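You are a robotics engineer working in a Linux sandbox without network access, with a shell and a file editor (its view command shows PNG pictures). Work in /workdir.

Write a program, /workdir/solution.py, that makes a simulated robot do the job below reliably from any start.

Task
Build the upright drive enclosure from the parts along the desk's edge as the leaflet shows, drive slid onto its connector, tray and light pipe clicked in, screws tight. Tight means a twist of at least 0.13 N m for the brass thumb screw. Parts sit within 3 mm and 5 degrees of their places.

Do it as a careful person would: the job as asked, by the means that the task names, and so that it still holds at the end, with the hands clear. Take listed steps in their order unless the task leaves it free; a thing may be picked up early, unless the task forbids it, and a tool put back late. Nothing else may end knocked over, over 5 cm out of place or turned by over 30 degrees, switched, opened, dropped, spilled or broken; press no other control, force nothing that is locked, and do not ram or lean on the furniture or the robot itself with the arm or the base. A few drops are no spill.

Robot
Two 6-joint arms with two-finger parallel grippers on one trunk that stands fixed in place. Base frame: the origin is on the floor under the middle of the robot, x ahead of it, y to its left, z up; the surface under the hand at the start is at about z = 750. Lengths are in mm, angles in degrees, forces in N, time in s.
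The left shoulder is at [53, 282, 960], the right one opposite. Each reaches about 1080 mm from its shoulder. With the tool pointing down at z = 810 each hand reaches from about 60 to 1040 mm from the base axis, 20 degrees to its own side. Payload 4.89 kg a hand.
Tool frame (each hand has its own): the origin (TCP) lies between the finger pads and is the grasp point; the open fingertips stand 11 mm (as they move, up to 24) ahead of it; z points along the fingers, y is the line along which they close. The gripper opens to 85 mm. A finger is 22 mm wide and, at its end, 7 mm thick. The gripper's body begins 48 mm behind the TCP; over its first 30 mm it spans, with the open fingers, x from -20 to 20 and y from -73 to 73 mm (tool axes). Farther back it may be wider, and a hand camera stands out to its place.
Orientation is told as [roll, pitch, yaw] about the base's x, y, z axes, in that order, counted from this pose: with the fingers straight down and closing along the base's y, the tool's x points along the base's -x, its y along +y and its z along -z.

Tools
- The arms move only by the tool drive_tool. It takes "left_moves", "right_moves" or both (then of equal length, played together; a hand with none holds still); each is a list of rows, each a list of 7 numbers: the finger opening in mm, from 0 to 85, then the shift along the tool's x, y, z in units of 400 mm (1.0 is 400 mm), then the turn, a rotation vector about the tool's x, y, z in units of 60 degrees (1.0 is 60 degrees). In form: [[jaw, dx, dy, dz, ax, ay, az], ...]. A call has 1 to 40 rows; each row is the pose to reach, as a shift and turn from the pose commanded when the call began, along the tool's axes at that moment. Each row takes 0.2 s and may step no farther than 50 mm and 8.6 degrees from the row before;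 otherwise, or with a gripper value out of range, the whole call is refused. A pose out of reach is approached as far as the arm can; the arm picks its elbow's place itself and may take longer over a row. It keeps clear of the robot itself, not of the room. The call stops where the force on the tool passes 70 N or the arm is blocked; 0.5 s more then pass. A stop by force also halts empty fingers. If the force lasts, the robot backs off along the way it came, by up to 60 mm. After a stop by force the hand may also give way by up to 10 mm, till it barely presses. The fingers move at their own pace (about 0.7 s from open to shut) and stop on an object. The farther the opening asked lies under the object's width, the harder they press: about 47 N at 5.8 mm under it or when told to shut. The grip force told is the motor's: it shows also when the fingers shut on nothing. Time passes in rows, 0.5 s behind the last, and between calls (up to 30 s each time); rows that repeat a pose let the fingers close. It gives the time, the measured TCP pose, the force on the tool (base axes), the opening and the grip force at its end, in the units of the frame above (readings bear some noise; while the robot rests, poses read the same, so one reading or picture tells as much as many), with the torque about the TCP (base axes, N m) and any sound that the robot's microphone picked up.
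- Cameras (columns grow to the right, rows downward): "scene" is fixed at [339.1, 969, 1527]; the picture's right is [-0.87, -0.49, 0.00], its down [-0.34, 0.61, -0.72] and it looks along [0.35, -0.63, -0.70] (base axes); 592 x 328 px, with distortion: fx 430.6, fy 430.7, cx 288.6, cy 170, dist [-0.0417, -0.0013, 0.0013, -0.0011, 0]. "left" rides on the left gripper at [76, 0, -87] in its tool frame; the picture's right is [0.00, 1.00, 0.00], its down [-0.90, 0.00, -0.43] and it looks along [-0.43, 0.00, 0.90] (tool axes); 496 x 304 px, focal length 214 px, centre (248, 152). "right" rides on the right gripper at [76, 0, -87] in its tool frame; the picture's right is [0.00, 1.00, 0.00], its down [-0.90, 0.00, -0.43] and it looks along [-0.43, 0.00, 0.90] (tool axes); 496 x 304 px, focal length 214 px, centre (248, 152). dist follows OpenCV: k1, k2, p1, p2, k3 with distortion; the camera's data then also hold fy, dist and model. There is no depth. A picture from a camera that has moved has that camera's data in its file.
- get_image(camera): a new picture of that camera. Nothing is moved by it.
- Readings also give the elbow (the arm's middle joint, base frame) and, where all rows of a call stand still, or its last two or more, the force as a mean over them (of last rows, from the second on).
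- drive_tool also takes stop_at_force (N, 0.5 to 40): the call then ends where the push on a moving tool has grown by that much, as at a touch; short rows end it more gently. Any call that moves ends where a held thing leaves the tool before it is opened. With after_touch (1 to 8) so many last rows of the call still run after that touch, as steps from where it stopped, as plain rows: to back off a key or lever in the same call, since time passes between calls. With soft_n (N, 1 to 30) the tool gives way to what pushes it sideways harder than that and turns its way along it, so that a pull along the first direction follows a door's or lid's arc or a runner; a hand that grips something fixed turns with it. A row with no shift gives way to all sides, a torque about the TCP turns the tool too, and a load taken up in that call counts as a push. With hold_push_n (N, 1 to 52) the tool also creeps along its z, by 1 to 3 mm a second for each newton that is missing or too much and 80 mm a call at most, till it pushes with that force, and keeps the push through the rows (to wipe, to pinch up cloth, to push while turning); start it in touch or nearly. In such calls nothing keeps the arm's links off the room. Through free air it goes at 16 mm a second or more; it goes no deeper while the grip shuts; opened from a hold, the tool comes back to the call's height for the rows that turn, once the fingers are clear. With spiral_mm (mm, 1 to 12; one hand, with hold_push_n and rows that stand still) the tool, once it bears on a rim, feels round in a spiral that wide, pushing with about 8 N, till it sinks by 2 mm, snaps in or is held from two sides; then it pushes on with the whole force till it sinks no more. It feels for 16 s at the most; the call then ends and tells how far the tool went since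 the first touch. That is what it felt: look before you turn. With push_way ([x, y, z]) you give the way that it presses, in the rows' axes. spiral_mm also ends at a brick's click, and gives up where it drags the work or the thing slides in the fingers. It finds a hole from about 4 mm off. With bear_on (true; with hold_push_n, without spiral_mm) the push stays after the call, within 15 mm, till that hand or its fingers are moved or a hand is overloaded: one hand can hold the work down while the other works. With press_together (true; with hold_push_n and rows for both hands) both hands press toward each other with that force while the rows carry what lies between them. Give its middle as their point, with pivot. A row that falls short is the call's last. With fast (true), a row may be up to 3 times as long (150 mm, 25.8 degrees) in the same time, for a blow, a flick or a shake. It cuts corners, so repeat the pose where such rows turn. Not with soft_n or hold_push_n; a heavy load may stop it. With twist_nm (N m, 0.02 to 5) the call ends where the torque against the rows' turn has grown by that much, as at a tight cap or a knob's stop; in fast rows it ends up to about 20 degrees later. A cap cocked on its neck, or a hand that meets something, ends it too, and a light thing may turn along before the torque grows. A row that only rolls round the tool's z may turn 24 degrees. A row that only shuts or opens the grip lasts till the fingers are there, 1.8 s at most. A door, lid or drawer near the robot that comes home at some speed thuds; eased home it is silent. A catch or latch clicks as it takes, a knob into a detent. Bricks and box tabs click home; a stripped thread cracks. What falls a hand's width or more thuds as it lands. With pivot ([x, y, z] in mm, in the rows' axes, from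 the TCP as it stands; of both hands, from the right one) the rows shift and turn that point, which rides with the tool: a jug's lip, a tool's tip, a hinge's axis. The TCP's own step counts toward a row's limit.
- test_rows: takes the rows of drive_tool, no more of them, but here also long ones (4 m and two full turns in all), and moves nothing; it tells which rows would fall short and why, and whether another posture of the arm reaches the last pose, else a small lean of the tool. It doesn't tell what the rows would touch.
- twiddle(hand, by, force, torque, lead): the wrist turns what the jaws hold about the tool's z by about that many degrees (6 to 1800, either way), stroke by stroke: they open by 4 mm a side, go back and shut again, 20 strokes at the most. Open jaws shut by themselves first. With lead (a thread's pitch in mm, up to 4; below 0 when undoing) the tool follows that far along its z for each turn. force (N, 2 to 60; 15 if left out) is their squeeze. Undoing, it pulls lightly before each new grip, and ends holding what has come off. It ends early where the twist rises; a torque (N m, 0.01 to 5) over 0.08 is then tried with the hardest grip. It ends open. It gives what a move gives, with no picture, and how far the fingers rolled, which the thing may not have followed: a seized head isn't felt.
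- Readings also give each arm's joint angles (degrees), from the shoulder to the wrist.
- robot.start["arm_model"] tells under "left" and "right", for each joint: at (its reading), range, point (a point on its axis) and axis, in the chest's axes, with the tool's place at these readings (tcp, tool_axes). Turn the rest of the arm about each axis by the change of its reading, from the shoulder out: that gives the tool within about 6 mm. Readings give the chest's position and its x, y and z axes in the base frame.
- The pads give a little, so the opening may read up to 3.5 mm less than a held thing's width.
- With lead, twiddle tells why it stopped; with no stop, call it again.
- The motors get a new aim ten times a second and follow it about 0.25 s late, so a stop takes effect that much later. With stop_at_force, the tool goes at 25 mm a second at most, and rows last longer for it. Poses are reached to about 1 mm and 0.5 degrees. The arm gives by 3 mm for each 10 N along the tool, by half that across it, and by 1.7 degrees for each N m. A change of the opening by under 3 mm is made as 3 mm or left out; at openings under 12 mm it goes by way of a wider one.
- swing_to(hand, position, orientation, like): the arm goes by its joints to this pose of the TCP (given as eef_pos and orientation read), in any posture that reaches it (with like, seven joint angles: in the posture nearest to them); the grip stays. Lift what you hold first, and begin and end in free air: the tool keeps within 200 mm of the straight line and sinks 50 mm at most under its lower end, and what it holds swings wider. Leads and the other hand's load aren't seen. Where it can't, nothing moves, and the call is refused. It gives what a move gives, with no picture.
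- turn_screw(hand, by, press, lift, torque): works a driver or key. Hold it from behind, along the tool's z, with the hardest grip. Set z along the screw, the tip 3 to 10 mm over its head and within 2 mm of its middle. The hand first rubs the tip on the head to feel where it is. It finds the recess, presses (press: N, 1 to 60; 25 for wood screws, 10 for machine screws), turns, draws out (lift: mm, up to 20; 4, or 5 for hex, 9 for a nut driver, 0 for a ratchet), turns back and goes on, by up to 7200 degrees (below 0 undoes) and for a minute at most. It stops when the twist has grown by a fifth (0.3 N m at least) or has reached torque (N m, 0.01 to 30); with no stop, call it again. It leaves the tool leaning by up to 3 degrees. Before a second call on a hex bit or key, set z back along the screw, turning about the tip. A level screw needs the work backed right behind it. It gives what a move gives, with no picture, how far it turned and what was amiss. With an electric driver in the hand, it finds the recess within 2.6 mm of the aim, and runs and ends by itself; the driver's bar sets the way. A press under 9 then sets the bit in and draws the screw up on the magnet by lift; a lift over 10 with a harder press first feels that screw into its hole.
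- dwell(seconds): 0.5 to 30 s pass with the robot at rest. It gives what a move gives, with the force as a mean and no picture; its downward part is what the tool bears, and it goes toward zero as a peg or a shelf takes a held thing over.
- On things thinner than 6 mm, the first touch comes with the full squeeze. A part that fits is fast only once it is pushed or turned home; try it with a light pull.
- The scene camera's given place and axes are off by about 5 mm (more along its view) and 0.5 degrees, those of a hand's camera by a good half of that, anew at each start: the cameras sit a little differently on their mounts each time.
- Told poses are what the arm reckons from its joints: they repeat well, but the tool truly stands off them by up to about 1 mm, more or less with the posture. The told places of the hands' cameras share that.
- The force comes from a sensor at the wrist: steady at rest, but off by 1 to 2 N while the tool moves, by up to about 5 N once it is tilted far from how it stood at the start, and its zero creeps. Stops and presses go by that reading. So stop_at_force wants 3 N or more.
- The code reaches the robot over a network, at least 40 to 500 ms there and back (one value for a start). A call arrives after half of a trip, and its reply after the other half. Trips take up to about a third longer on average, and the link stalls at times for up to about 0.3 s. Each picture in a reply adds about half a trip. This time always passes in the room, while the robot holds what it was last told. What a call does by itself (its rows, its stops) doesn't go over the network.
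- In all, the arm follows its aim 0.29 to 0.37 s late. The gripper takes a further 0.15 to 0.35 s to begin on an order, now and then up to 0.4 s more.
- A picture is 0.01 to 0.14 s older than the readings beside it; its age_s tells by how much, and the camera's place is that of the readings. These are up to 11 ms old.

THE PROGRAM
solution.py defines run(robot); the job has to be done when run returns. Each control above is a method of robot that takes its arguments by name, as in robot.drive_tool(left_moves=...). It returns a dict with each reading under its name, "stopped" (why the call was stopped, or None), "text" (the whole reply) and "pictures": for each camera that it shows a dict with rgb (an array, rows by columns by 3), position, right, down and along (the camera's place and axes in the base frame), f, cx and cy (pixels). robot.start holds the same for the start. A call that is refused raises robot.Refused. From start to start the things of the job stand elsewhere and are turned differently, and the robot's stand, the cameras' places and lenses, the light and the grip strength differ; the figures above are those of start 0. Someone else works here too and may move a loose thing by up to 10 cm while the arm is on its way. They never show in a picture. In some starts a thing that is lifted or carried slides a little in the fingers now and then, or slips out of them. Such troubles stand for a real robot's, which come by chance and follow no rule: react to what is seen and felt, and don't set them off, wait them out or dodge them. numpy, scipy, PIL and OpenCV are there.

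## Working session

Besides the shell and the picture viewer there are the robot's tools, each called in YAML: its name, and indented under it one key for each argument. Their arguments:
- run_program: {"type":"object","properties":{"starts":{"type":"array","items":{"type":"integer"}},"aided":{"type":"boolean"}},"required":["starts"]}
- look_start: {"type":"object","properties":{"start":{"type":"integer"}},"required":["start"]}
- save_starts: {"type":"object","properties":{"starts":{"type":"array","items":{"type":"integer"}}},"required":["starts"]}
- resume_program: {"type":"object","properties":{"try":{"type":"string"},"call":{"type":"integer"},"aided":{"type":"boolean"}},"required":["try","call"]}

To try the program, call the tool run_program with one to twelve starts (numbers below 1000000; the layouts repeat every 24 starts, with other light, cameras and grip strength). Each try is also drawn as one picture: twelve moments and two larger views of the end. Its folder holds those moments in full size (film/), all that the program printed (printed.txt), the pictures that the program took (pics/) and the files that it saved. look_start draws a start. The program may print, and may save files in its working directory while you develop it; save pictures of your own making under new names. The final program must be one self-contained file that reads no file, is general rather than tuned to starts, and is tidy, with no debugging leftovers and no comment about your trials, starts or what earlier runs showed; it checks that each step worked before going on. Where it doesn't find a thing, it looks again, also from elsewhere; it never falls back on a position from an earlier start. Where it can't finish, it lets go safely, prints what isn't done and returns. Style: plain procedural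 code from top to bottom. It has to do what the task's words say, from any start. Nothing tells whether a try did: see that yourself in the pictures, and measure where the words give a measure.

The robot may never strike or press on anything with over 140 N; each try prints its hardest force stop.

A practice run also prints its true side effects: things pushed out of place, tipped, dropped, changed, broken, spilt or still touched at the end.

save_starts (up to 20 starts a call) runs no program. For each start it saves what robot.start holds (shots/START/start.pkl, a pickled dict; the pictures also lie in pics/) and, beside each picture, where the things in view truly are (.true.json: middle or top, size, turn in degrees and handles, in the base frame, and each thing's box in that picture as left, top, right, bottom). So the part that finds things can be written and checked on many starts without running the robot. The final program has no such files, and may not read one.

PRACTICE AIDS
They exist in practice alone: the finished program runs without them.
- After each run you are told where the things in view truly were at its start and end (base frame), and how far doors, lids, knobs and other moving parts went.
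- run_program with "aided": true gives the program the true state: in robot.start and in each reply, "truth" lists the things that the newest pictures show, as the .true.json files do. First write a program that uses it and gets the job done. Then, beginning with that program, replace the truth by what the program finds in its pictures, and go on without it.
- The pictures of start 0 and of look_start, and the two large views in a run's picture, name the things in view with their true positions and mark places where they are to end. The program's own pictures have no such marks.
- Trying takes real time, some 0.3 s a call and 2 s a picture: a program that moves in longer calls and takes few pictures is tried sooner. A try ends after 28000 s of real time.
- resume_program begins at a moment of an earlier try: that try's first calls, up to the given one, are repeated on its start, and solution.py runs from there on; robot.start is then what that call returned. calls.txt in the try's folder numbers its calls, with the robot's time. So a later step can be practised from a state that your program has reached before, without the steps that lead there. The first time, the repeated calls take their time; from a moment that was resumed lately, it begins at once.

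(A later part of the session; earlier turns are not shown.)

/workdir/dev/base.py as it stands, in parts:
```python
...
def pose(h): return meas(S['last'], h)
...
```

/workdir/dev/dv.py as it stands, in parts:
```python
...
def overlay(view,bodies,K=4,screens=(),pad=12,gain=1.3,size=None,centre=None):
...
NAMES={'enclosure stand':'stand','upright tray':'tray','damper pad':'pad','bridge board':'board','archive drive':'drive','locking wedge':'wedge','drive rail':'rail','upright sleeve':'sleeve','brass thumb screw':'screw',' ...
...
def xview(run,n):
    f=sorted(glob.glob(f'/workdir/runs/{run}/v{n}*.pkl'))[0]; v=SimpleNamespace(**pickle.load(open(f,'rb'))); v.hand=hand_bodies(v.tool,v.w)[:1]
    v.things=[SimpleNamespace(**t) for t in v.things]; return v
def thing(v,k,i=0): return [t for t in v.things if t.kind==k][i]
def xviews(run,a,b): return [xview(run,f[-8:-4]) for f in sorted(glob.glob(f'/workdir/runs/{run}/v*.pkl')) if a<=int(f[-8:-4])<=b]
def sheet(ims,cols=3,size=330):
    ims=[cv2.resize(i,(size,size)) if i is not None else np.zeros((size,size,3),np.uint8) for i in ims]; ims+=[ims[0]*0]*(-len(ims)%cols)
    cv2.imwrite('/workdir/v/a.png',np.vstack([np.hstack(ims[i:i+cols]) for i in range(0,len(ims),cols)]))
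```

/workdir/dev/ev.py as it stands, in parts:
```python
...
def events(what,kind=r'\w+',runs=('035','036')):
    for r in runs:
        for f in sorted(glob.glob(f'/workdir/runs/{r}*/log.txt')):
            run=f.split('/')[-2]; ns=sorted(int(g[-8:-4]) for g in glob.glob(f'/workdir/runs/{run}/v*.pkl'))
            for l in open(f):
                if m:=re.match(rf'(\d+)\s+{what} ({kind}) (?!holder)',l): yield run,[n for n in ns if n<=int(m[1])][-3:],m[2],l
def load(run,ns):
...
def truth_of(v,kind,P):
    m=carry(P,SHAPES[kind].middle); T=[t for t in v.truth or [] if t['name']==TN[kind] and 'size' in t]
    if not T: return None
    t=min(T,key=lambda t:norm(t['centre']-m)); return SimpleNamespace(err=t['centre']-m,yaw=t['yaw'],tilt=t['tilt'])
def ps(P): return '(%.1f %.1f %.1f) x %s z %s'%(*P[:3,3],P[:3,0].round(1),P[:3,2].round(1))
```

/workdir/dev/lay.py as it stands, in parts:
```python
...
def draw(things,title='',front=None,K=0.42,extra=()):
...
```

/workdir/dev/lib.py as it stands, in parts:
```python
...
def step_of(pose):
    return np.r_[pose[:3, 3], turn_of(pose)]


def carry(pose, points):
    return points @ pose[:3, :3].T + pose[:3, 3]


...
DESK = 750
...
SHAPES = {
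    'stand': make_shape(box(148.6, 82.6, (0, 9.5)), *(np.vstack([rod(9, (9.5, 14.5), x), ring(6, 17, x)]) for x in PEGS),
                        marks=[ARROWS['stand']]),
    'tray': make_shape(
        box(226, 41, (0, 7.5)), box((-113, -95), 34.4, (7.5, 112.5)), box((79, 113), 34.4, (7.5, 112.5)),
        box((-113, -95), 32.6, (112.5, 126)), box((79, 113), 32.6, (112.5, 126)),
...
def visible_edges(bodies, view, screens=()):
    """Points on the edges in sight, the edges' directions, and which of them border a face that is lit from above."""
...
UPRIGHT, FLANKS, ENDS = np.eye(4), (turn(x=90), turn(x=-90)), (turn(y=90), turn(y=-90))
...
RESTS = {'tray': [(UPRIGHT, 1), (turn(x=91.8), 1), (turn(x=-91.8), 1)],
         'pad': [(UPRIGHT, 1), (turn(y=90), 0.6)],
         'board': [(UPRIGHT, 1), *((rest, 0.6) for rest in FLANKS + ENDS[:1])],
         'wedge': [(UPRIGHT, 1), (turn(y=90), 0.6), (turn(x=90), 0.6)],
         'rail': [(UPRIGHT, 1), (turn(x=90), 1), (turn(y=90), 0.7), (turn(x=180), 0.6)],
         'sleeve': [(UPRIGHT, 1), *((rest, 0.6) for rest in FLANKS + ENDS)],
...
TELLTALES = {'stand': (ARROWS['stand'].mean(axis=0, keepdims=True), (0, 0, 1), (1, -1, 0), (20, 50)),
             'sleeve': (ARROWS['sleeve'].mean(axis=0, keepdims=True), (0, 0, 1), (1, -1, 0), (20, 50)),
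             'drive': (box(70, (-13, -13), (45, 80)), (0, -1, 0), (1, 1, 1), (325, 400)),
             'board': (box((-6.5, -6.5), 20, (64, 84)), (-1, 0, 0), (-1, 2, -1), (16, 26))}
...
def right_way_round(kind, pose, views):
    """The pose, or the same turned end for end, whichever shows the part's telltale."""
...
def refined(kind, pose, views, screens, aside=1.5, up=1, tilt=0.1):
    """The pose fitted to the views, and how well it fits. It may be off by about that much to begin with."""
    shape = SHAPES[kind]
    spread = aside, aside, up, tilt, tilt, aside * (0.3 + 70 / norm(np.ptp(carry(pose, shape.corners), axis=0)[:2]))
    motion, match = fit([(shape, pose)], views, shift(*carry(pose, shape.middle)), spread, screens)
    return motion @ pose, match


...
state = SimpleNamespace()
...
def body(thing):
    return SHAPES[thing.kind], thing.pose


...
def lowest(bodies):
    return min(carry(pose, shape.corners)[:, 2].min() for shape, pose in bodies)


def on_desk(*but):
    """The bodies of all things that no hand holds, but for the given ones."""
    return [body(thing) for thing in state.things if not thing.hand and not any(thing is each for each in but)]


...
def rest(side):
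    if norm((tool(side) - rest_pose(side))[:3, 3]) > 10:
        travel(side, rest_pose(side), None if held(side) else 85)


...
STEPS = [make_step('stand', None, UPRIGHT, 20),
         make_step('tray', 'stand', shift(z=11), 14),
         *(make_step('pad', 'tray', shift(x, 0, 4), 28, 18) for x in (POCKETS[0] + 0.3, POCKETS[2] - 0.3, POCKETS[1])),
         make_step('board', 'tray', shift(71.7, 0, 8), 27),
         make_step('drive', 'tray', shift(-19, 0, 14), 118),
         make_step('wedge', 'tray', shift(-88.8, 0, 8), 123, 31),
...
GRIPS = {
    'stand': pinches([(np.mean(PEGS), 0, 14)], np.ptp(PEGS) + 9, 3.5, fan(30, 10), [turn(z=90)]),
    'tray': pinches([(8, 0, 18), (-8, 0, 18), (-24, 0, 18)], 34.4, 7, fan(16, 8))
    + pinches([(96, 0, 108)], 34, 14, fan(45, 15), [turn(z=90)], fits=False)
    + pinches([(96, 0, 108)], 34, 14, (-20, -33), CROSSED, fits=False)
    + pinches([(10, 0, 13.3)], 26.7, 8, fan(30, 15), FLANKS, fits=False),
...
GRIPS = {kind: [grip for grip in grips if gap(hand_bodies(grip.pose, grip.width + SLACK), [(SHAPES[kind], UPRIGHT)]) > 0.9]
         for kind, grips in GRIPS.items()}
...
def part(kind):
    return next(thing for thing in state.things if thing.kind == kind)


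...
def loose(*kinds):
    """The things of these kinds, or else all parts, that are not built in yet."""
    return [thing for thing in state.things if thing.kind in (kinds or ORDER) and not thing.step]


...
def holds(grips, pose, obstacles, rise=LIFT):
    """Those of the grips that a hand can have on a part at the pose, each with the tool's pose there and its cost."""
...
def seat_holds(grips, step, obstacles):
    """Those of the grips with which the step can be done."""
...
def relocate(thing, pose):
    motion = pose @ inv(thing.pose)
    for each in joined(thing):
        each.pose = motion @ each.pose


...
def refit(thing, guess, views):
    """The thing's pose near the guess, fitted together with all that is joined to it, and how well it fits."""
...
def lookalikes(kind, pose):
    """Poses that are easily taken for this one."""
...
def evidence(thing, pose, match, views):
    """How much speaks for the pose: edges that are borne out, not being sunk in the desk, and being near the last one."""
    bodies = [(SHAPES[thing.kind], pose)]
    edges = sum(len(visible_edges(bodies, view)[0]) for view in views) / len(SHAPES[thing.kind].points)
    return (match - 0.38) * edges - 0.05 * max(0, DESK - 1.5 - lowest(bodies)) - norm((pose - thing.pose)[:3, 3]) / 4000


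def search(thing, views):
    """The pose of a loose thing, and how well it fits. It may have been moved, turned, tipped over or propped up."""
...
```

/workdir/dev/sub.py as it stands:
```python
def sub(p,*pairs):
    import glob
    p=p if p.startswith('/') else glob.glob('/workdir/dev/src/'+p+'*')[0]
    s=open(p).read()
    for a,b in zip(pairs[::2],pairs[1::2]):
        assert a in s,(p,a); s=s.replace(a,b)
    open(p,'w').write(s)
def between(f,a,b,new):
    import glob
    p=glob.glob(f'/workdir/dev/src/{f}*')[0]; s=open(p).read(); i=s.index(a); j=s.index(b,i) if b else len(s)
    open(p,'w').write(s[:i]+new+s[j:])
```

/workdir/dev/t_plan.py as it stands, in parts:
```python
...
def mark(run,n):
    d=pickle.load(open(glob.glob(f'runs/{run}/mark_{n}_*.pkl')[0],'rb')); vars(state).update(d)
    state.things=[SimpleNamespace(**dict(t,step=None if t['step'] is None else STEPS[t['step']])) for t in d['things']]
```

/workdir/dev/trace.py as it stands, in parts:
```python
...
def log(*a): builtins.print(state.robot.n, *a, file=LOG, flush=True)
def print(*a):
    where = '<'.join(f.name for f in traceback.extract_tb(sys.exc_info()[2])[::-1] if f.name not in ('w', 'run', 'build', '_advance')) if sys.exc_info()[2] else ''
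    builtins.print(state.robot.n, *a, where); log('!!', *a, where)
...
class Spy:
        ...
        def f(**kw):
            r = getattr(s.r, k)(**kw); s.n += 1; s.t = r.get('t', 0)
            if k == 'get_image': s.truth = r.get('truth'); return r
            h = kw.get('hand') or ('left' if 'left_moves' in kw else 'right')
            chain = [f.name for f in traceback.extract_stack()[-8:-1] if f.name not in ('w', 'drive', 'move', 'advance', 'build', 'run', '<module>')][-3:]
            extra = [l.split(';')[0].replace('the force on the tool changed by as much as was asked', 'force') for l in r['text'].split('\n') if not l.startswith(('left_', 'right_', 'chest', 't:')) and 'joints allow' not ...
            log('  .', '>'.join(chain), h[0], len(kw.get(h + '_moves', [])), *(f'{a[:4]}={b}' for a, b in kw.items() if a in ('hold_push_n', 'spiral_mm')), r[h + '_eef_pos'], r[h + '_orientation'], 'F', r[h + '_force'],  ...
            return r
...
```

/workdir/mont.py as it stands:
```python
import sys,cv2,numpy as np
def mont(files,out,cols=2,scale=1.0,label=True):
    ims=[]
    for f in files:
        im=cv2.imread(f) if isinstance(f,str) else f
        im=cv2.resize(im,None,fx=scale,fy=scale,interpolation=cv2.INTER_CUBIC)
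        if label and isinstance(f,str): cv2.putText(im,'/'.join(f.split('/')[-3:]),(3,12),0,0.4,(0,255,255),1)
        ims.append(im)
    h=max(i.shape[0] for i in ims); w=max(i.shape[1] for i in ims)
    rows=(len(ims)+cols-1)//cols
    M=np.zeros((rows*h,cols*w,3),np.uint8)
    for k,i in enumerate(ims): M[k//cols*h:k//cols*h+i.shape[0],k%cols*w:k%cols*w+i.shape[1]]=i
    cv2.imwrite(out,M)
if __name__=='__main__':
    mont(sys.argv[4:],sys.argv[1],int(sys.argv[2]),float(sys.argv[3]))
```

```bash
cd /workdir; cat dev/t_plan.py; dev/lg 039_start23 305 356 | grep -v travel | cut -c1-170
```

```text
from lay import *
FR=pickle.load(open('dev/front.pkl','rb'))
def setup(s):
    state.things=things_of(s)
    for t in state.things:
        t.step=None; t.home=t.pose; t.missed=t.doubted=False; t.side='left'
        if t.kind in('pipe','screw') and abs(t.pose[2,2])<.5:
            c=carry(t.pose,SHAPES[t.kind].middle); t.pose=resting(t.kind,turn(y=90),*c[:2],np.degrees(np.arctan2(t.pose[1,2],t.pose[0,2])))
        if t.kind=='rail' and t.pose[2,2]>.9: t.pose=resting('rail',UPRIGHT,*t.pose[:2,3],np.degrees(np.arctan2(t.pose[1,0],t.pose[0,0])),750 if t.pose[2,3]<758.5 else 756)
        if 'holder' in t.kind: t.pose=resting(t.kind,UPRIGHT,*t.pose[:2,3],np.degrees(np.arctan2(t.pose[1,0],t.pose[0,0])))
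    state.front=FR[s]; state.homes={t.kind:t.pose[:2,3] for t in state.things}; state.spare=8; state.shunned=[]; state.mirages={k:[] for k in SHAPES}
def failed(s):
    setup(s); T,state.site=pickle.load(open(f'/tmp/fail{s}.pkl','rb')); state.spare=6
    state.things=[SimpleNamespace(**dict(t,step=None if t['step'] is None else STEPS[t['step']])) for t in T]
def why(t,grips=None):
    for g in grips or GRIPS[t.kind]:
        for yaw in range(0,360,g.symmetry):
            at=t.pose@turn(z=yaw)@g.pose; P=at,at@shift(z=-APPROACH),shift(z=LIFT)@at
            if lowest(hand_bodies(at,g.width))<748 or any(joints(g.side,p,6) is None for p in P): continue
            print('  ',g.side,g.fits,at[:3,2],at[:3,0],'desk %.0f'%arm_gap(g.side,at,g.width+SLACK,[]),[(u.kind,int(r)) for u in state.things if u is not t and (r:=min(arm_gap(g.side,p,g.width+SLACK,[body(u)]) for p in P))<min(2,arm_gap(g.side,at,g.width+SLACK,[]))])
def ps(P): return '(%.0f,%.0f,%.0f%s)'%(P[0,3],P[1,3],np.degrees(np.arctan2(P[1,0],P[0,0])),'' if P[2,2]>.9 else ' lying')

if __name__=='__main__':
  OUT=[]; _nm=lib.next_move; _re=lib.rehearse
  def fnm(step):
    try: t,h=_nm(step)
    except Setback as e: OUT.append('!!'+str(e)[-14:]); raise
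    if h.spot is not None: OUT.append(t.kind)
    return t,h
  def fre():
    t0=time.time(); OUT.clear(); c=_re(); print(' ',s,ps(state.site),'%.0f'%c,*OUT,'%.0fs'%(time.time()-t0),flush=True); return c
  lib.next_move=fnm; lib.rehearse=fre
  for s in map(int,sys.argv[1:]): setup(s); choose_site()
def mark(run,n):
    d=pickle.load(open(glob.glob(f'runs/{run}/mark_{n}_*.pkl')[0],'rb')); vars(state).update(d)
    state.things=[SimpleNamespace(**dict(t,step=None if t['step'] is None else STEPS[t['step']])) for t in d['things']]
306 track tray 0.55 moved [ 0.1 0.5 0.1 -0.1 0. -0.1] (863.6 138.6 760.3 yaw -100.2 up [-0.1 0. ]) TRUE-mid [-0.6 0.5 -0.3] yaw -100 tilt 0
311 track board 0.53 moved [ 4.9 -1.4 1.2 -0.6 -2.5 -0.5] (762.1 -334.9 754.2 yaw -90.5 up [ 1.3 -0.2]) TRUE-mid [-0.3 4. -0.1] yaw 0 tilt 87
313 confirm board True [-0.1 -0.1 -0.1 0.1 -0.3 0.1] 0.54 [ 0. 0.6 -0.4 0.5 -0.7 1.3] 0.61 [-0.1 -0.1 -0.2 0. -0. 0.4] 0.50
314 . pick_up>grasp>settle r 4 [762.5 -342.8 888.3] [0.4 -18.9 89.4] F [-0.1 0.0 0.7] w 42.2
315 . pick_up>grasp>feel r 8 [762.1 -333.1 860.6] [0.0 -18.6 90.0] F [-0.4 -0.6 0.0] w 42.2
316 . pick_up>grasp>set_jaws r 4 [762.2 -333.1 859.9] [0.0 -18.6 90.0] F [-0.2 -0.8 0.7] w 30.0
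317 . <genexpr>>pick_up r 8 [762.1 -333.1 895.0] [0.0 -18.6 90.0] F [-0.3 -0.2 -0.8] w 30.0
320 inhand board [ 0. 0.6 -0.4 0.5 -0.7 1.3] 0.61 [-0.1 -0.1 -0.2 0. -0. 0.4] 0.50 moved [ 0. 0. 0. -0. -0. -0.] TRUE-mid [0.2 4.5 1.1] yaw -11 tilt 86
320 confirm tray True [ 0. -0.1 -0.4 0. 0. -0. ] 0.62 [ 0. -0. -0.6 -0. 0. -0. ] 0.63 [-0. -0.1 -0.1 -0. 0. -0. ] 0.52
321 . fit_in>line_up>settle r 2 [851.3 67.2 901.4] [-0.2 -20.0 79.5] F [-0.4 -0.2 -0.2] w 30.0
322 . fit_in>line_up>settle r 1 [851.0 67.4 900.9] [0.4 -20.2 79.8] F [-0.4 0.2 -0.6] w 30.0
323 . fit_in>line_up>settle r 1 [850.1 67.3 901.4] [-0.2 -20.0 80.0] F [-0.6 -0.5 -0.7] w 30.0
324 . fit_in>line_up>settle r 1 [850.0 67.4 901.3] [-0.2 -20.0 80.0] F [-0.7 -0.6 -0.5] w 30.0
325 . fit_in>line_up>settle r 1 [850.9 67.0 901.1] [-0.1 -20.0 80.0] F [-0.6 0.3 -0.2] w 30.0
326 . fit_in>line_up>settle r 1 [850.9 67.0 901.0] [-0.2 -20.0 80.0] F [-0.8 0.0 -0.7] w 30.0
327 . fit_in>line_up>settle r 1 [850.0 67.5 901.0] [-0.2 -20.0 80.0] F [-0.3 -0.3 -0.3] w 30.0
328 . fit_in>sink>feel r 13 [849.3 68.7 895.6] [-0.2 -20.1 79.9] F [1.0 3.2 0.4] w 30.0 stop 5: force
329 inhand board [ 0. -0. -0.6 -0. 0. -0. ] 0.63 [-0. -0.1 -0.1 -0. 0. -0. ] 0.52 moved [ 0. 0. 0. -0. -0. 0.] TRUE-mid [0.7 3.9 0.3] yaw -10 tilt 86
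330 . fit_in>sink>press r 8 hold=10 spir=3 [848.2 67.2 894.7] [-0.8 -20.3 79.6] F [5.1 2.1 8.2] w 30.0 the right tool went since the first touch: [-1.3 -1.4 -0.2]
331 . fit_in>sink>press r 8 hold=1 [847.0 66.8 895.7] [-0.2 -19.9 79.8] F [0.5 0.4 0.5] w 30.0
332 . fit_in>sink>feel r 11 [847.1 66.8 895.7] [-0.1 -19.8 79.8] F [0.4 0.3 0.2] w 30.0 stop 3: force
333 . fit_in>sink>press r 8 hold=10 spir=3 [848.5 67.5 895.3] [0.5 -20.0 80.3] F [0.1 -0.8 8.5] w 30.0 the right tool went since the first touch: [1.1 0.7 -0.4]
334 . fit_in>sink>press r 8 hold=1 [847.5 66.9 895.3] [1.2 -19.7 79.1] F [0.0 -0.2 0.7] w 30.0
335 . fit_in>sink>feel r 11 [847.5 66.7 895.3] [1.2 -19.7 79.0] F [-0.3 -0.3 0.5] w 30.0 stop 3: force
336 . fit_in>sink>press r 8 hold=10 spir=3 [845.5 72.6 891.8] [-2.2 -19.2 80.0] F [4.0 -4.7 6.9] w 30.0 the right tool went since the first touch: [-2.4 5.3 -3.5]
337 . fit_in>sink>press r 8 hold=1 [844.7 74.5 892.1] [-1.2 -19.7 79.8] F [2.3 -1.9 0.0] w 30.0
338 . fit_in>sink>feel r 10 [844.4 74.2 892.1] [-1.3 -19.9 79.9] F [2.3 -1.4 0.0] w 30.0 stop 3: force
339 . fit_in>sink>press r 8 hold=10 spir=3 [844.2 72.5 891.2] [-0.4 -20.7 78.5] F [1.4 1.1 7.9] w 30.0 the right tool went since the first touch: [0.1 -2.1 -0.5]
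340 . fit_in>sink>press r 8 hold=1 [844.0 72.0 891.3] [-0.3 -20.7 77.4] F [3.2 0.8 0.8] w 30.0
340 !! Setback: the board does not go in. sink<fit_in<advance<advance<<genexpr>
341 . _run_code>free_hands>set_jaws r 4 [843.9 72.0 891.3] [-0.3 -20.7 77.4] F [3.0 1.3 0.8] w 30.0
344 inhand board [ 0. -0. -0.6 -0. 0. -0. ] 0.63 [-0. -0.1 -0.1 -0. 0. -0. ] 0.52 moved [ 0. 0. 0. -0. -0. -0.] TRUE-mid [3.6 0.2 1.3] yaw -90 tilt 85
345 . put_down>line_up>settle r 2 [879.9 -202.8 873.9] [-0.2 -19.8 0.2] F [-0.4 -0.3 -0.6] w 30.0
346 . put_down>line_up>settle r 1 [879.8 -204.5 873.7] [-0.1 -19.8 0.2] F [-0.3 -0.1 -0.3] w 30.0
347 . put_down>line_up>settle r 1 [880.6 -203.5 874.6] [-0.2 -19.8 0.2] F [0.1 -0.4 -0.3] w 30.0
348 . put_down>line_up>settle r 1 [879.2 -204.1 873.3] [-0.1 -19.8 0.2] F [0.1 -0.9 -0.6] w 30.0
349 . put_down>line_up>settle r 1 [879.6 -203.4 874.0] [-0.2 -19.8 0.2] F [0.0 -0.1 -0.7] w 30.0
350 . free_hands>put_down>touch_down r 40 [880.1 -203.4 855.6] [-0.1 -19.8 0.2] F [0.2 -0.3 0.6] w 30.0 stop 13: force
351 . put_down>let_go>set_jaws r 4 [880.1 -203.4 855.6] [-0.1 -19.8 -0.3] F [-0.2 -0.3 0.1] w 41.4
352 . free_hands>put_down>let_go r 6 [865.1 -203.8 897.5] [-0.1 -19.8 -0.3] F [-0.1 0.1 -0.7] w 41.4
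```

```bash
cd /workdir && for f in runs/039_*/log.txt; do echo "$(echo $f | cut -d/ -f2 | cut -c10-): $(grep -E '^[0-9]+ +(track|inhand) board' $f | head -2 | sed -E 's/.*track board ([0-9.]+).*up (\[.*\])\) TRUE-mid/T \1 \2/; s/.*inhand.*TRUE-mid/ H/; s/  */ /g' | tr '\n' ' ') spirals $(awk '/MOVE board/{a=1} /MOVE drive/{a=0} a&&/spir=/' $f | wc -l)"; done; cat > /tmp/t.py <<'EOF'
from ev import *
ims=[]
for run in '039_start23','039_start21':
    ns=next(events('track','board',[run]))[1]
    V=load(run,ns[-2:]); t=part('board'); print(ps(t.pose),truth_of(V[-1],'board',t.pose))
    for g in [t.pose]+lookalikes('board',t.pose):
        Q,q=lib.refit(t,g,V)
        if q>.4: print(step_of(inv(t.pose)@Q).round(1),'%.2f'%q,'%.3f'%evidence(t,Q,q,V))
    Q,_=search(t,V)
    ims+=[overlay(v,[(SHAPES['board'],X)],size=(400,400),screens=on_desk(t)) for X in (t.pose,Q) for v in V]
sheet(ims,4,300)
EOF
dev/py /tmp/t.py
```

```text
1: T 0.55 [-1.5 -0.2] [-0.4 0.9 0.3] yaw 0 tilt 87  H [-0.9 1.7 0.8] yaw 0 tilt 89  spirals 1
13:  spirals 0
15: T 0.56 [-1.8 1.5] [-0.6 0.3 -0.8] yaw -1 tilt 87  H [ 0.6 -0.8 -1. ] yaw 179 tilt 89  spirals 1
19: T 0.56 [-2.7 0.3] [-0.6 -1. -1. ] yaw 0 tilt 87  H [-0.3 -1.3 -2. ] yaw 178 tilt 91  spirals 0
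2: T 0.59 [-1.9 0.4] [-0.9 -0.1 -0.3] yaw -10 tilt 87  H [-0.6 -0.3 -3.1] yaw 0 tilt 89  spirals 1
20: T 0.61 [-2.3 0.3] [-1. -0.2 0.3] yaw -1 tilt 87  H [-0.1 -0.7 0.9] yaw 10 tilt 89  spirals 0
21: T 0.63 [-2.4 0.2] [-0.2 0.1 -0.5] yaw 0 tilt 87  H [ 0.1 0.4 -3.5] yaw -179 tilt 90  spirals 4
23: T 0.53 [ 1.3 -0.2] [-0.3 4. -0.1] yaw 0 tilt 87  H [0.2 4.5 1.1] yaw -11 tilt 86  spirals 4
24: T 0.60 [-3. -0.3] [-0.4 -0.5 -0.3] yaw 0 tilt 87  H [-0.1 1.1 0.6] yaw 171 tilt 90  spirals 0
27: T 0.62 [-2.6 -0.5] [-1.1 0.7 -0.2] yaw -1 tilt 87  H [-0.3 1.4 0.4] yaw -10 tilt 90  spirals 0
32: T 0.65 [-2.9 0.4] [-0.2 -0.2 -0.3] yaw -3 tilt 87  H [ 0. -0.8 0.3] yaw 0 tilt 90  spirals 0
6: T 0.52 [-1.4 -0.4] [-1.4 0.9 -0.2] yaw 0 tilt 87  H [-0.1 -0.3 0.1] yaw 10 tilt 89  spirals 1
(763.5 -330.0 753.1) x [ 0. -1. -0.] z [-0. -0.  1.] namespace(err=array([-1.15,  1.19,  0.82]), yaw=0.0, tilt=87)
[ 0.  -0.1  0.2  0.2  0.3 -0. ] 0.45 0.072
[   0.6   -0.5   96.2 -179.8   -0.     0.5] 0.42 0.010
[   0.5   -0.5   96.2   -0.  -179.7   -0.3] 0.43 0.024
[  0.   -0.1   0.2   0.5  -0.3 180. ] 0.44 0.055
[  4.1  -1.1   1.2  -3.3   0.7 179.2] 0.49 0.113
(762.2 -427.9 754.2) x [-0. -1. -0.] z [ 0. -0.  1.] namespace(err=array([-0.31,  0.15, -0.31]), yaw=0.0, tilt=87)
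[ 0.   0.2  0.2  0.3 -0.1 -0. ] 0.60 0.220
[  -0.1   -0.4   96.1 -179.8   -0.1   -0.1] 0.56 0.140
[  -0.2    0.8   96.1   -0.  -179.9    0.9] 0.59 0.191
[ -0.3  -0.2   0.1   0.1   0.9 180. ] 0.60 0.222
[  5.1  -1.5   0.2  -4.8   2.3 179.7] 0.52 0.136
```

View /workdir/v/a.png

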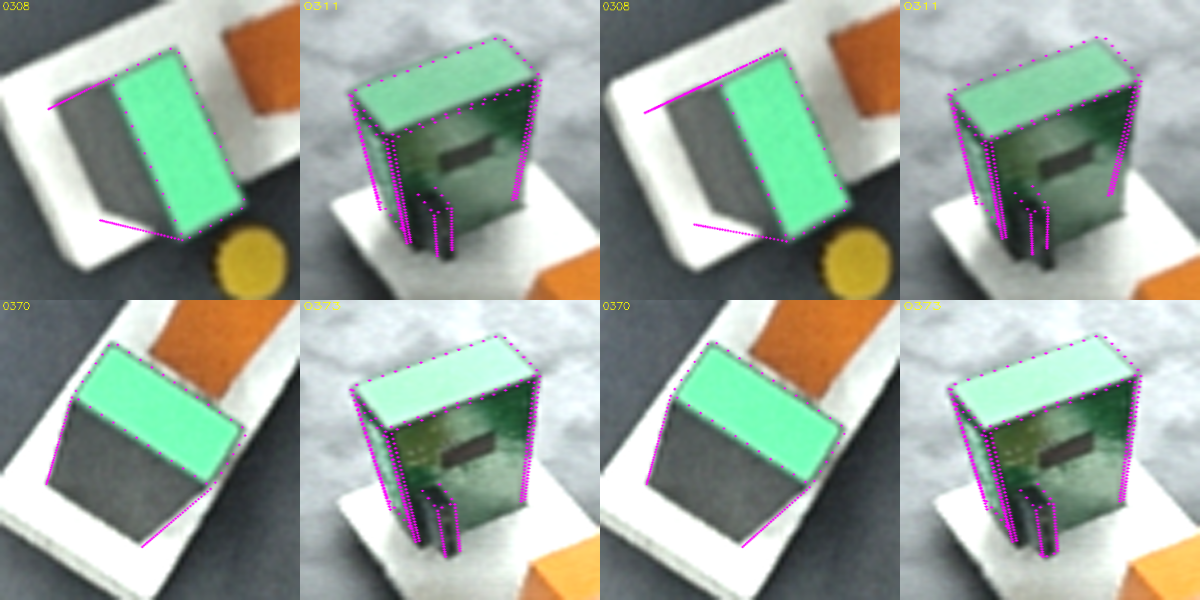

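```bash
cd /workdir && cat > /tmp/t.py <<'EOF'
from ev import *
R=[];done=set()
for run,ns,k,l in events('confirm','board',['035','036','039']):
    if run in done or run in('036_start15','036_start20'): continue
    done.add(run)
    V0=load(run,ns[:2]); t=part('board'); V=V0+[xview(run,'%04d'%ns[2])]; S=on_desk(t)
    P,m=lib.refit(t,t.pose,V0); P=right_way_round('board',P,V0); o=[]
    def lean(Q): return np.degrees(np.arcsin(Q[2,:2]))
    o+=[*lean(P)]
    for vs,tilt,n in (V0,.7,1),(V,.7,1),(V,1.5,1),(V,.7,3):
        Q=P
        for _ in range(n): Q,_m=refined('board',Q,vs,S,.5,.5,tilt)
        o+=[*lean(Q)]
    R.append(o)
R=np.array(R); print(len(R)); print(R.mean(0),R.std(0),R.min(0),R.max(0),sep='\n')
EOF
dev/py /tmp/t.py
```

```text
29
[-2.18  0.2  -2.43  0.1  -2.47  0.13 -2.54  0.1  -2.61  0.1 ]
[0.44 0.49 0.42 0.59 0.43 0.54 0.43 0.6  0.45 0.63]
[-2.96 -1.12 -3.16 -1.25 -3.3  -0.72 -3.38 -0.94 -3.42 -1.04]
[-1.06  1.21 -1.5   1.49 -1.52  1.49 -1.55  1.56 -1.52  1.64]
```

```bash
cd /workdir && cat > /tmp/e7.py <<'EOF'
from sub import sub, between
between('70','def evidence(','def search(','''def evidence(thing, pose, match, views):
    """How much speaks for the pose: edges that are borne out, a usual way to lie, and being near the last one."""
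    bodies = [(SHAPES[thing.kind], pose)]
    edges = sum(len(visible_edges(bodies, view)[0]) for view in views) / len(SHAPES[thing.kind].points)
    usual = max((odds for rest, odds in rests_of(thing.kind) if abs(rest[2, 2] - pose[2, 2]) < 0.4), default=0)
    sunk = max(0, DESK - 1.5 - lowest(bodies))
    return (match - 0.38) * edges + 0.12 * usual - 0.05 * sunk - norm((pose - thing.pose)[:3, 3]) / 4000


''')
sub('40','RESTS.get(kind, [(UPRIGHT, 1)])','rests_of(kind)','def likeness(','''def rests_of(kind):
    return RESTS.get(kind, [(UPRIGHT, 1)])


def likeness(''')
sub('60','RESTS.get(thing.kind, [(UPRIGHT, 1)])','rests_of(thing.kind)')
sub('70','    if norm(np.ptp(carry(pose, shape.corners), axis=0)[:2]) < 55:','    if kind not in TELLTALES and norm(np.ptp(carry(pose, shape.corners), axis=0)[:2]) < 55:',
'''    relocate(thing, refined(thing.kind, thing.pose, views, on_desk(thing), 0.5, 0.5)[0])''','''    tilt = 0.1 + (thing.kind == 'board' and not thing.step)
    relocate(thing, refined(thing.kind, thing.pose, views, on_desk(thing), 0.5, 0.5, tilt)[0])''')
sub('80',"6 if kind == 'tray' else 3)","SHORTFALLS.get(kind, 3))",'''(4, 4, 8)}
''','''(4, 4, 8)}
# How far above its seat a part may seem to stop and yet have passed all that it could catch on.
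SHORTFALLS = {'tray': 6, 'board': 11, 'drive': 7, 'sleeve': 11}
''')
EOF
dev/py /tmp/e7.py; cat dev/lay.py; cat > /tmp/t.py <<'EOF'
from t_plan import *
for run,k in ('039_start2','rail'),('039_start13','pad'),('039_start23','board'),('039_start24','screw'):
    ns=sorted(int(f.split('_')[-2]) for f in glob.glob(f'runs/{run}/mark_*')); mark(run,ns[-1]); state.spare=6
    for t in loose(k):
        print(run,ns[-4:],k,t.pose[:3,3],'x',t.pose[:3,0],'z',t.pose[:3,2],'low %.1f'%lowest([body(t)]),'holds',len(list(holds(GRIPS[k],t.pose,on_desk(t)))),'free',len(list(holds(GRIPS[k],t.pose,[]))),'seat',len(list(seat_holds(GRIPS[k],STEPS[state.finished],on_desk(t)))))
EOF
dev/py /tmp/t.py
```

```text
from dv import *
def things_of(s):
    T=[SimpleNamespace(kind=k,pose=P.copy(),hand=None,seat=None) for k,P in poses(s)]
    t=[t for t in TRUTH[s] if t['name']=='enclosure leaflet'][0]
    T.append(SimpleNamespace(kind='leaflet',pose=shift(*t['centre'][:2],750)@turn(z=t['yaw']),hand=None,seat=None)); return T
def draw(things,title='',front=None,K=0.42,extra=()):
    im=np.full((int(520*K),int(1500*K),3),40,np.uint8)
    px=lambda p:np.c_[(780-p[:,1])*K,(1060-p[:,0])*K].round().astype(np.int32)
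    for x in range(600,1050,100): cv2.line(im,*map(tuple,px(np.array([[x,780],[x,-720]]))),(70,70,70),1)
    for y in range(-600,700,200): cv2.line(im,*map(tuple,px(np.array([[540,y],[1060,y]]))),(70,70,70) if y else (120,120,120),1)
    if front: cv2.line(im,*map(tuple,px(np.array([[front,780],[front,-720]]))),(0,0,255),1)
    for sh,P,k in sorted([(SHAPES[t.kind],t.pose,t.kind) for t in things],key=lambda b:carry(b[1],b[0].corners)[:,2].max()):
        for so in sh.solids:
            h=cv2.convexHull(px(carry(P,so))); cv2.fillConvexPoly(im,h,[int(c) for c in sh.colour[::-1]*(0.6 if 'holder' in k or k=='leaflet' else 1)]); cv2.polylines(im,[h],True,(0,0,0))
        if k in ARROWS: cv2.fillConvexPoly(im,px(carry(P,ARROWS[k])),(0,0,255))
    for sh,P in extra:
        for so in sh.solids: cv2.polylines(im,[cv2.convexHull(px(carry(P,so)))],True,(255,0,255))
    cv2.putText(im,title,(3,14),0,0.5,(0,255,255),1); return im
def sheet(ims,out,cols=3):
    ims=ims+[ims[0]*0]*(-len(ims)%cols); cv2.imwrite(out,np.vstack([np.hstack([np.pad(i,((2,2),(2,2),(0,0))) for i in ims[r:r+cols]]) for r in range(0,len(ims),cols)]))
if __name__=='__main__':
    fr={s:desk_area(survey_views(s))[0][0] for s in range(24)}; pickle.dump(fr,open('dev/front.pkl','wb'))
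    sheet([draw(things_of(s),str(s),fr[s]) for s in range(24)],'v/lay.png')
039_start2 [720, 754, 788, 822] rail [ 799.9  -354.75  750.93] x [-0.94  0.34  0.  ] z [0.34 0.94 0.  ] low 744.8 holds 0 free 0 seat 52
039_start13 [288, 338, 372, 413] pad [960.87 212.78 742.71] x [-0.  1. -0.] z [0. 0. 1.] low 742.7 holds 0 free 6 seat 20
039_start23 [298, 390, 428, 481] board [1083.66  522.1   760.33] x [ 0.07 -1.   -0.  ] z [-1.   -0.07  0.01] low 745.3 holds 0 free 0 seat 25
039_start24 [600, 634, 668, 702] screw [ 720.94 -171.33  759.1 ] x [-0.  0. -1.] z [-0.99  0.15  0.  ] low 749.3 holds 0 free 8 seat 4
```

```bash
cd /workdir && dev/lg 039_start2 560 790 'track|MOVE|!!' | cut -c1-175; echo; dev/lg 039_start13 288 415 'track|MOVE|!!' | cut -c1-175; echo; dev/lg 039_start23 353 483 'track|MOVE|!!' | cut -c1-175; cat > /tmp/t.py <<'EOF'
from t_plan import *
import dv
ims=[]
for run,k in ('039_start2','rail'),('039_start13','pad'),('039_start23','board'),('039_start24','screw'):
    ns=sorted(int(f.split('_')[-2]) for f in glob.glob(f'runs/{run}/mark_*')); mark(run,ns[-1]); ims.append(draw(state.things,run,state.front))
    print(run,{tuple(t['centre']) for v in xviews(run,ns[-1]-33,ns[-1]) for t in v.truth if NAMES.get(t['name'])==k and 'size' in t})
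sheet(ims,'v/a.png',2)
EOF
dev/py /tmp/t.py
```

```text
562 track tray 0.62 moved [ 0.4 -0.1 -0.4 0.1 -0.1 -0.1] (724.9 53.6 760.1 yaw -92.2 up [0.1 0.1]) TRUE-mid [ 0.2 0.3 -0.1] yaw -92 tilt 0
566 track drive 0.57 moved [-0.2 -0.2 0.3 0. 0.1 0.1] (724.6 305.5 753.9 yaw -84.7 up [-0.1 0. ]) TRUE-mid [-0.5 -0.4 0.3] yaw 5 tilt 90
572 !! Setback: something has slipped from the left hand. drive<move<pick_up<advance<advance<<genexpr>
615 track drive 0.60 moved [ 1. -1. 3.5 -0.1 -0. 0.2] (724.9 304.3 753.7 yaw -84.7 up [-0.1 -0. ]) TRUE-mid [ 0.1 -0.2 0.5] yaw 5 tilt 90
615 MOVE drive : drive (724.9 304.3 753.7 yaw -84.7 up [-0.1 -0. ]) left z [ 0. 0. -1.] at [-0. 0. 95.] 
619 track tray 0.53 moved [ 0.3 -0.7 -0.4 -0.2 0.1 0. ] (724.5 53.7 759.7 yaw -92.2 up [-0. -0.1]) TRUE-mid [0.4 0.3 0.3] yaw -92 tilt 0
624 track drive 0.64 moved [-0.1 -0.2 -0. 0. -0. 0.1] (724.6 304.4 753.7 yaw -84.6 up [-0.1 -0. ]) TRUE-mid [ 0.4 -0.3 0.5] yaw 5 tilt 90
650 track tray 0.68 moved [-0.5 0.4 0.3 0.2 0.1 -0. ] (724.8 54.2 759.9 yaw -92.2 up [-0.1 0. ]) TRUE-mid [ 0.2 -0. 0.1] yaw -92 tilt 0
684 MOVE wedge : wedge (732.2 -222.8 753.7 yaw 79.9 up [ 0. -0.]) right z [-0.3 0. -1. ] at [ 5.1 0. 117.2] 
692 track tray 0.61 moved [-1.5 0.4 0.8 0. -0. 0.2] (725.6 51.6 760.6 yaw -92.2 up [-0.1 0. ]) TRUE-mid [-0.5 -0.5 -0.6] yaw -92 tilt 0
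696 track wedge 0.79 moved [-2.4 -0.9 0.4 -0. -0. -0.1] (732.7 -225.3 754.1 yaw 79.8 up [ 0. -0.]) TRUE-mid [-0.6 0.3 -0.1] yaw -100 tilt 0
720 track tray 0.56 moved [-0.1 0.1 -0.5 0. 0. -0. ] (725.8 51.7 760.1 yaw -92.2 up [-0.1 0.1]) TRUE-mid [-0.7 -0.6 -0.1] yaw -92 tilt 0
720 !! Setback: there is no way to handle the rail. plan<next_move<advance<advance<<genexpr>
754 !! Setback: there is no way to handle the rail. plan<next_move<advance<advance<<genexpr>
788 !! Setback: there is no way to handle the rail. plan<next_move<advance<advance<<genexpr>

288 MOVE pad : pad (778.6 -147.7 750.0 yaw -11.1 up [0.2 0. ]) right z [-0.1 0. -1. ] at [-0.6 0. 31.4] 
293 track tray 0.60 moved [ 0.4 0.1 0.1 0.1 -0.1 0. ] (690.9 -26.3 760.4 yaw -89.9 up [0.1 0.1]) TRUE-mid [ 0.2 0.2 -0.4] yaw -90 tilt 0
297 track pad 0.17 moved [ 0. -0. 0. -0. -0. -0.] (778.6 -147.7 750.0 yaw -11.1 up [0.2 0. ]) TRUE-mid [-87.6 81.7 14. ] yaw -180 tilt 0
297 !! Setback: the pad is not where it was. track<track<inspect<pick_up<advance<advance<<genexpr>
338 track pad 0.43 moved [-0.2 -0.2 0.8 -0. 0. 92.8] (960.4 212.5 743.4 yaw 92.6 up [-0. 0.]) TRUE-mid [-269.4 -176.5 20.6] yaw -90 tilt 0
338 !! Setback: there is no way to handle the pad. plan<next_move<advance<advance<<genexpr>
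372 !! Setback: there is no way to handle the pad. plan<next_move<advance<advance<<genexpr>
413 track pad 0.43 moved [ 0.2 -0.2 -0.3 -0. 0. 90.6] (960.9 212.8 742.7 yaw 90.1 up [-0. 0.]) TRUE-mid [-269.9 -176.8 21.3] yaw -90 tilt 0
413 !! Setback: there is no way to handle the pad. plan<next_move<advance<advance<<genexpr>
415 !! Not fitted: pad board drive wedge rail sleeve screw screw pipe. 

390 track board 0.32 moved [-0. 0. 0. -0. 0. 0.] (907.7 -201.0 757.7 yaw 68.1 up [-0.4 89.6]) TRUE-mid [ 8.2 23.4 0.3] yaw -111 tilt 164
390 !! Setback: there is no way to handle the board. plan<next_move<advance<advance<<genexpr>
428 track board 0.27 moved [-0. -0. -0. 0. 0. -0.] (914.5 -239.6 750.9 yaw 79.9 up [-0. -0.1]) TRUE-mid [ 45.2 44.2 -40.9] yaw -111 tilt 164
428 MOVE board : board (914.5 -239.6 750.9 yaw 79.9 up [-0. -0.1]) right z [-0.2 0. -1. ] at [ -3. 0. 105.3] 
432 track tray 0.51 moved [ 0.7 0.2 -0.1 0. -0.1 -0.1] (865.8 129.2 759.8 yaw -110.5 up [-0. 0.]) TRUE-mid [-0.8 0.8 0.2] yaw -110 tilt 0
436 track board 0.26 moved [-0. -0. -0. 0. 0. -0.] (914.5 -239.6 750.9 yaw 79.9 up [-0. -0.1]) TRUE-mid [ 45.2 44.2 -40.9] yaw -111 tilt 164
436 !! Setback: the board is not where it was. track<track<inspect<pick_up<advance<advance<<genexpr>
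477 track board 0.46 moved [-53.7 91.7 -11.2 88.2 1.4 1.5] (1084.2 522.6 760.7 yaw -85.7 up [-0.1 89.3]) TRUE-mid [ -77. -721.7 -3.3] yaw -111 tilt 164
481 track board 0.43 moved [ 0.4 -0.4 0.5 -0.1 -0.2 -0. ] (1083.7 522.1 760.3 yaw -85.9 up [-0.1 89.2]) TRUE-mid [ -76.5 -721.4 -3. ] yaw -111 tilt 164
481 !! Setback: there is no way to handle the board. plan<next_move<advance<advance<<genexpr>
483 !! Not fitted: board drive wedge rail sleeve screw screw pipe. 
039_start2 {(807.0, -352.0, 756.0)}
039_start13 {(691.0, -66.0, 769.0), (691.0, 36.0, 769.0), (166.0, 71.0, 51.0)}
039_start23 {(959.0, -199.0, 758.0)}
039_start24 {(720.0, -171.0, 760.0), (711.0, -95.0, 889.0)}
```

```bash
cd /workdir && dev/lg 039_start13 30 125 'track|MOVE|!!|SITE|^7[0-4] ' | cut -c1-200; echo; dev/lg 039_start2 30 560 'rail|!!|SITE' | grep -v STOCK | cut -c1-175; grep STOCK runs/039_start2/log.txt | grep -o -E '^[0-9]+|rail \[[^]]*\]' | tr '\n' ' '; cat > /tmp/t.py <<'EOF'
from t_plan import *
last=None
for v in xviews('039_start13',0,300):
    c=[tuple(t['centre']) for t in v.truth if NAMES.get(t['name'])=='pad' and 'size' in t]
    c=[x for x in c if x not in (last or set())]
    last=(last or set())|set(c)
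    if c: print(v.name,c)
ns=sorted(int(f.split('_')[-2]) for f in glob.glob(f'runs/039_start24/mark_*')); mark('039_start24',ns[0]); print([(t.pose[:3,3],t.pose[:3,2]) for t in loose('screw')],ps(state.site))
EOF
dev/py /tmp/t.py
```

```text
33 SITE (690.0 -26.0 750.0 yaw -90.0 up [0. 0.])
33 MOVE stand : rail (698.0 -66.1 753.4 yaw 89.6 up [0. 0.]) right z [ 0. 0. -1.] at [-0. 0. 27.5] -> (748.0 -456.0 754.0 yaw 0.0 up [0. 0.])
38 track rail 0.80 moved [ 0.2 0.2 0.2 -0. -0. 0.2] (697.8 -65.9 753.6 yaw 89.8 up [ 0. -0.]) TRUE-mid [ 0.2 -0.1 0.4] yaw 90 tilt 0
54 MOVE stand : pad (658.0 -25.3 750.0 yaw 68.7 up [0. 0.]) right z [ 0. 0. -1.] at [-0. 0. 30.1] -> (872.0 -320.0 750.0 yaw 0.0 up [0. 0.])
60 track pad 0.85 moved [-0.1 0.3 -0. -0. 0. 90. ] (657.7 -25.3 750.0 yaw 158.8 up [-0. 0.]) TRUE-mid [0.3 0.3 0. ] yaw 69 tilt 0
70 . pick_up>grasp>settle r 1 [657.5 -25.8 780.4] [0.1 -0.2 -21.1] F [0.1 0.2 0.0] w 36.0
71 . pick_up>grasp>set_jaws r 4 [657.5 -25.7 780.4] [-0.4 0.0 -21.1] F [0.2 -0.3 0.4] w 22.7
72 . <genexpr>>pick_up r 8 [657.8 -25.9 814.9] [-0.4 0.0 -21.1] F [0.4 0.6 -0.4] w 22.7
73 . <genexpr>>put_down>travel r 40 [778.5 -147.7 927.7] [0.0 -0.1 -11.1] F [0.0 0.3 -0.2] w 0.0 heard: thud stop 29: the held thing left the tool
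73 !! Setback: something has slipped from the right hand. drive<travel<put_down<advance<advance<<genexpr>
74 . _run_code>free_hands>set_jaws r 4 [778.5 -147.7 927.8] [0.0 -0.2 -11.1] F [0.1 0.8 0.1] w 0.0 heard: thud thud
114 track pad 0.28 moved [ 0. -0. 0. -0. -0. -0.] (778.6 -147.7 750.0 yaw -11.1 up [0.2 0. ]) TRUE-mid [72.4 5.7 -0. ] yaw 164 tilt 0
114 SITE (690.0 -26.0 750.0 yaw -90.0 up [0. 0.])
114 MOVE stand : stand (896.9 -36.5 751.2 yaw 17.3 up [ 1.4 -0. ]) right z [ 0. 0. -1.] at [-10.5 -0. 29.6] 
118 track stand 0.63 moved [ 0.6 0.4 -0.2 0.1 0.2 -0.2] (897.4 -36.0 751.0 yaw 17.0 up [1.3 0.2]) TRUE-mid [-0.2 0. 0.5] yaw 17 tilt 1

33 SITE (724.0 56.0 750.0 yaw -90.0 up [0. 0.])
33 MOVE stand : rail (735.6 66.8 753.4 yaw 88.8 up [-0. -0.]) right z [ 0. 0. -1.] at [52. 0. 27.5] -> (792.0 -408.0 754.0 yaw 150.0 up [0. 0.])
37 track rail 0.75 moved [ 0.2 0.1 0.3 -0. -0. 0.1] (735.5 67.0 753.6 yaw 88.8 up [ 0. -0.]) TRUE-mid [-0.5 0. 0.4] yaw 89 tilt 0
39 confirm rail True [ 0. 0. -0.1 -0. 0. -0.1] 0.88 [ 0.1 0.2 -0.3 -0. 0. -0.1] 0.89 [ 0. 0. -0. -0. -0. -0.] 0.79
46 inhand rail [ 0.1 0.2 -0.3 -0. 0. -0.1] 0.89 [ 0. 0. -0. -0. -0. -0.] 0.79 moved [ 0. 0. 0. -0. -0. -0.] TRUE-mid [-0.5 0.2 0.1] yaw -30 tilt 0
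119 !! Setback: something has slipped from the right hand. drive<travel<put_down<advance<advance<<genexpr>
166 track rail 0.65 moved [ 3.8 -4.5 2.2 -0. 0.1 0.1] (799.9 -354.8 750.9 yaw 159.9 up [ 0.1 89.9]) TRUE-mid [ 7.1 -1.1 5.1] yaw -20 tilt 90
166 SITE (724.4 56.0 749.5 yaw -90.6 up [-0.2 0.1])
185 !! Setback: the tray is not where it was. track<track<inspect<pick_up<advance<advance<<genexpr>
222 SITE (724.3 56.0 749.5 yaw -90.6 up [-0.1 -0.2])
33 rail [736.  67. 753.] 157 rail [ 803. -358.  755.] 218 rail [ 800. -355.  751.] 609 rail [ 800. -355.  751.] 754 rail [ 800. -355.  751.] 788 rail [ 800. -355.  751.] 822 rail [ 800. -355.  751.] 0003 [(658.0, -25.0, 755.0), (758.0, -355.0, 755.0), (851.0, -142.0, 755.0)]
0080 [(166.0, 71.0, 51.0)]
0193 [(690.0, 36.0, 803.0)]
0215 [(691.0, 36.0, 769.0)]
0250 [(691.0, -66.0, 803.0)]
0273 [(691.0, -66.0, 769.0)]
[(array([ 844.65, -152.62,  760.37]), array([-0., -0.,  1.])), (array([ 709.13, -170.04,  758.4 ]), array([ 0.99, -0.14,  0.  ]))] (730,6,80)
```

```bash
cd /workdir
cat > dev/drops.py <<'EOF'
from ev import *
for f in sorted(sum((glob.glob(f'/workdir/runs/{r}_*/log.txt') for r in sys.argv[1:]),[])):
    run=f.split('/')[-2]; L=open(f).read().split('\n'); kind=None
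    for i,l in enumerate(L):
        if m:=re.match(r'\d+ MOVE \w+ : (\w+)',l): kind=m[1]; rows=0; z0=None; relay='->' in l
        m=re.match(r'(\d+) +\. (\S+) (\w) (\d+).*?\[([-\d., ]+)\]',l)
        if not m: continue
        p=np.array(m[5].split(','),float)
        if 'grasp>set_jaws' in l: z0=p; rows=0
        elif 'left the tool' in l and z0 is not None:
            n=int(m[1]); r=re.search(r'row (\d+)',l); T=[t for v in xviews(run,n,n+45) for t in v.truth or [] if NAMES.get(t['name'])==kind and 'size' in t]
            t=min(T,key=lambda t:norm(t['centre'][:2]-p[:2]),default=None)
            print(run,n,kind,'relay'*relay,m[2].split('>')[-1],'rows',rows+int(r[1] if r else 0),'way',(p-z0).round(),t and ('landed',(t['centre']-p*(1,1,0)).round().tolist(),t['tilt']))
        elif z0 is not None: rows+=int(m[4])
EOF
dev/py dev/drops.py 032 035 036 039 | sed 's/  */ /g; s/\.0//g; s/\.\([] ]\)/\1/g'
```

```text
Traceback (most recent call last):
  File "/workdir/dev/drops.py", line 14, in <module>
    elif z0 is not None: rows+=int(m[4])
         ^^
NameError: name 'z0' is not defined
```

```bash
cd /workdir && sed -i 's/; kind=None$/; kind=z0=None/' dev/drops.py; dev/py dev/drops.py 032 035 036 039 | sed 's/  */ /g; s/\.0//g; s/\.\([] ]\)/\1/g'
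```

```text
032_start0 210 sleeve relay travel rows 13 way [10 1 36] ('landed', [-5, -79, 810], 0)
032_start0 475 sleeve relay travel rows 12 way [-0 -2 36] ('landed', [1, -75, 810], 0)
032_start1 53 stand travel rows 33 way [-70 7 118] ('landed', [19, -6, 758], 0)
032_start1 100 stand pick_up rows 4 way [-0 0 17] ('landed', [4, -4, 758], 0)
035_start0 720 screw relay settle rows 40 way [-8 22 24] ('landed', [14, -9, 762], 1)
035_start10 84 stand pick_up rows 7 way [-0 0 32] ('landed', [10, 9, 760], 1)
035_start2 46 rail relay travel rows 16 way [ 2 -6 170] ('landed', [22, 57, 757], 180)
035_start2 180 tray travel rows 14 way [ 0 0 144] ('landed', [12, -21, 813], 0)
035_start2 379 pad travel rows 43 way [-214 -300 47] ('landed', [0, -14, 778], 150)
035_start8 47 pad relay travel rows 29 way [-36 183 175] ('landed', [-39, -88, 755], 0)
035_start8 575 sleeve pick_up rows 8 way [ 0 -0 35] ('landed', [-10, 2, 812], 1)
035_start9 48 stand travel rows 27 way [-16 32 92] ('landed', [13, -18, 758], 0)
036_start13 163 pad travel rows 56 way [-172 352 48] ('landed', [1, 2, 773], 16)
036_start13 547 board pick_up rows 7 way [-0 0 35] ('landed', [-2, 73, 760], 0)
036_start20 118 tray travel rows 25 way [ 38 132 56] ('landed', [-2, -40, 813], 0)
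036_start21 56 stand pick_up rows 7 way [-0 1 26] ('landed', [11, 1, 758], 0)
039_start1 275 sleeve relay travel rows 34 way [ 55 -234 94] ('landed', [6, 86, 810], 0)
039_start13 73 pad relay travel rows 37 way [ 121 -122 147] ('landed', [72, 6, 755], 0)
039_start19 159 pad travel rows 25 way [ 17 66 171] ('landed', [101, 10, 755], 180)
039_start19 284 pad travel rows 25 way [-40 85 146] None
039_start19 569 rail travel rows 12 way [-0 -0 88] ('landed', [1, -1, 757], 0)
039_start19 665 sleeve travel rows 13 way [ 0 -0 92] ('landed', [10, -5, 810], 0)
039_start2 119 tray relay travel rows 54 way [ -94 -202 178] ('landed', [96, 152, 777], 84)
039_start2 572 drive pick_up rows 8 way [ 1 -0 35] ('landed', [-1, -1, 805], 90)
039_start20 574 screw travel rows 18 way [ -1 1 142] ('landed', [1, -0, 762], 0)
039_start21 89 tray relay travel rows 20 way [-13 12 134] ('landed', [45, 88, 769], 92)
039_start32 234 pad pick_up rows 7 way [-0 0 30] ('landed', [2, 1, 755], 0)
```

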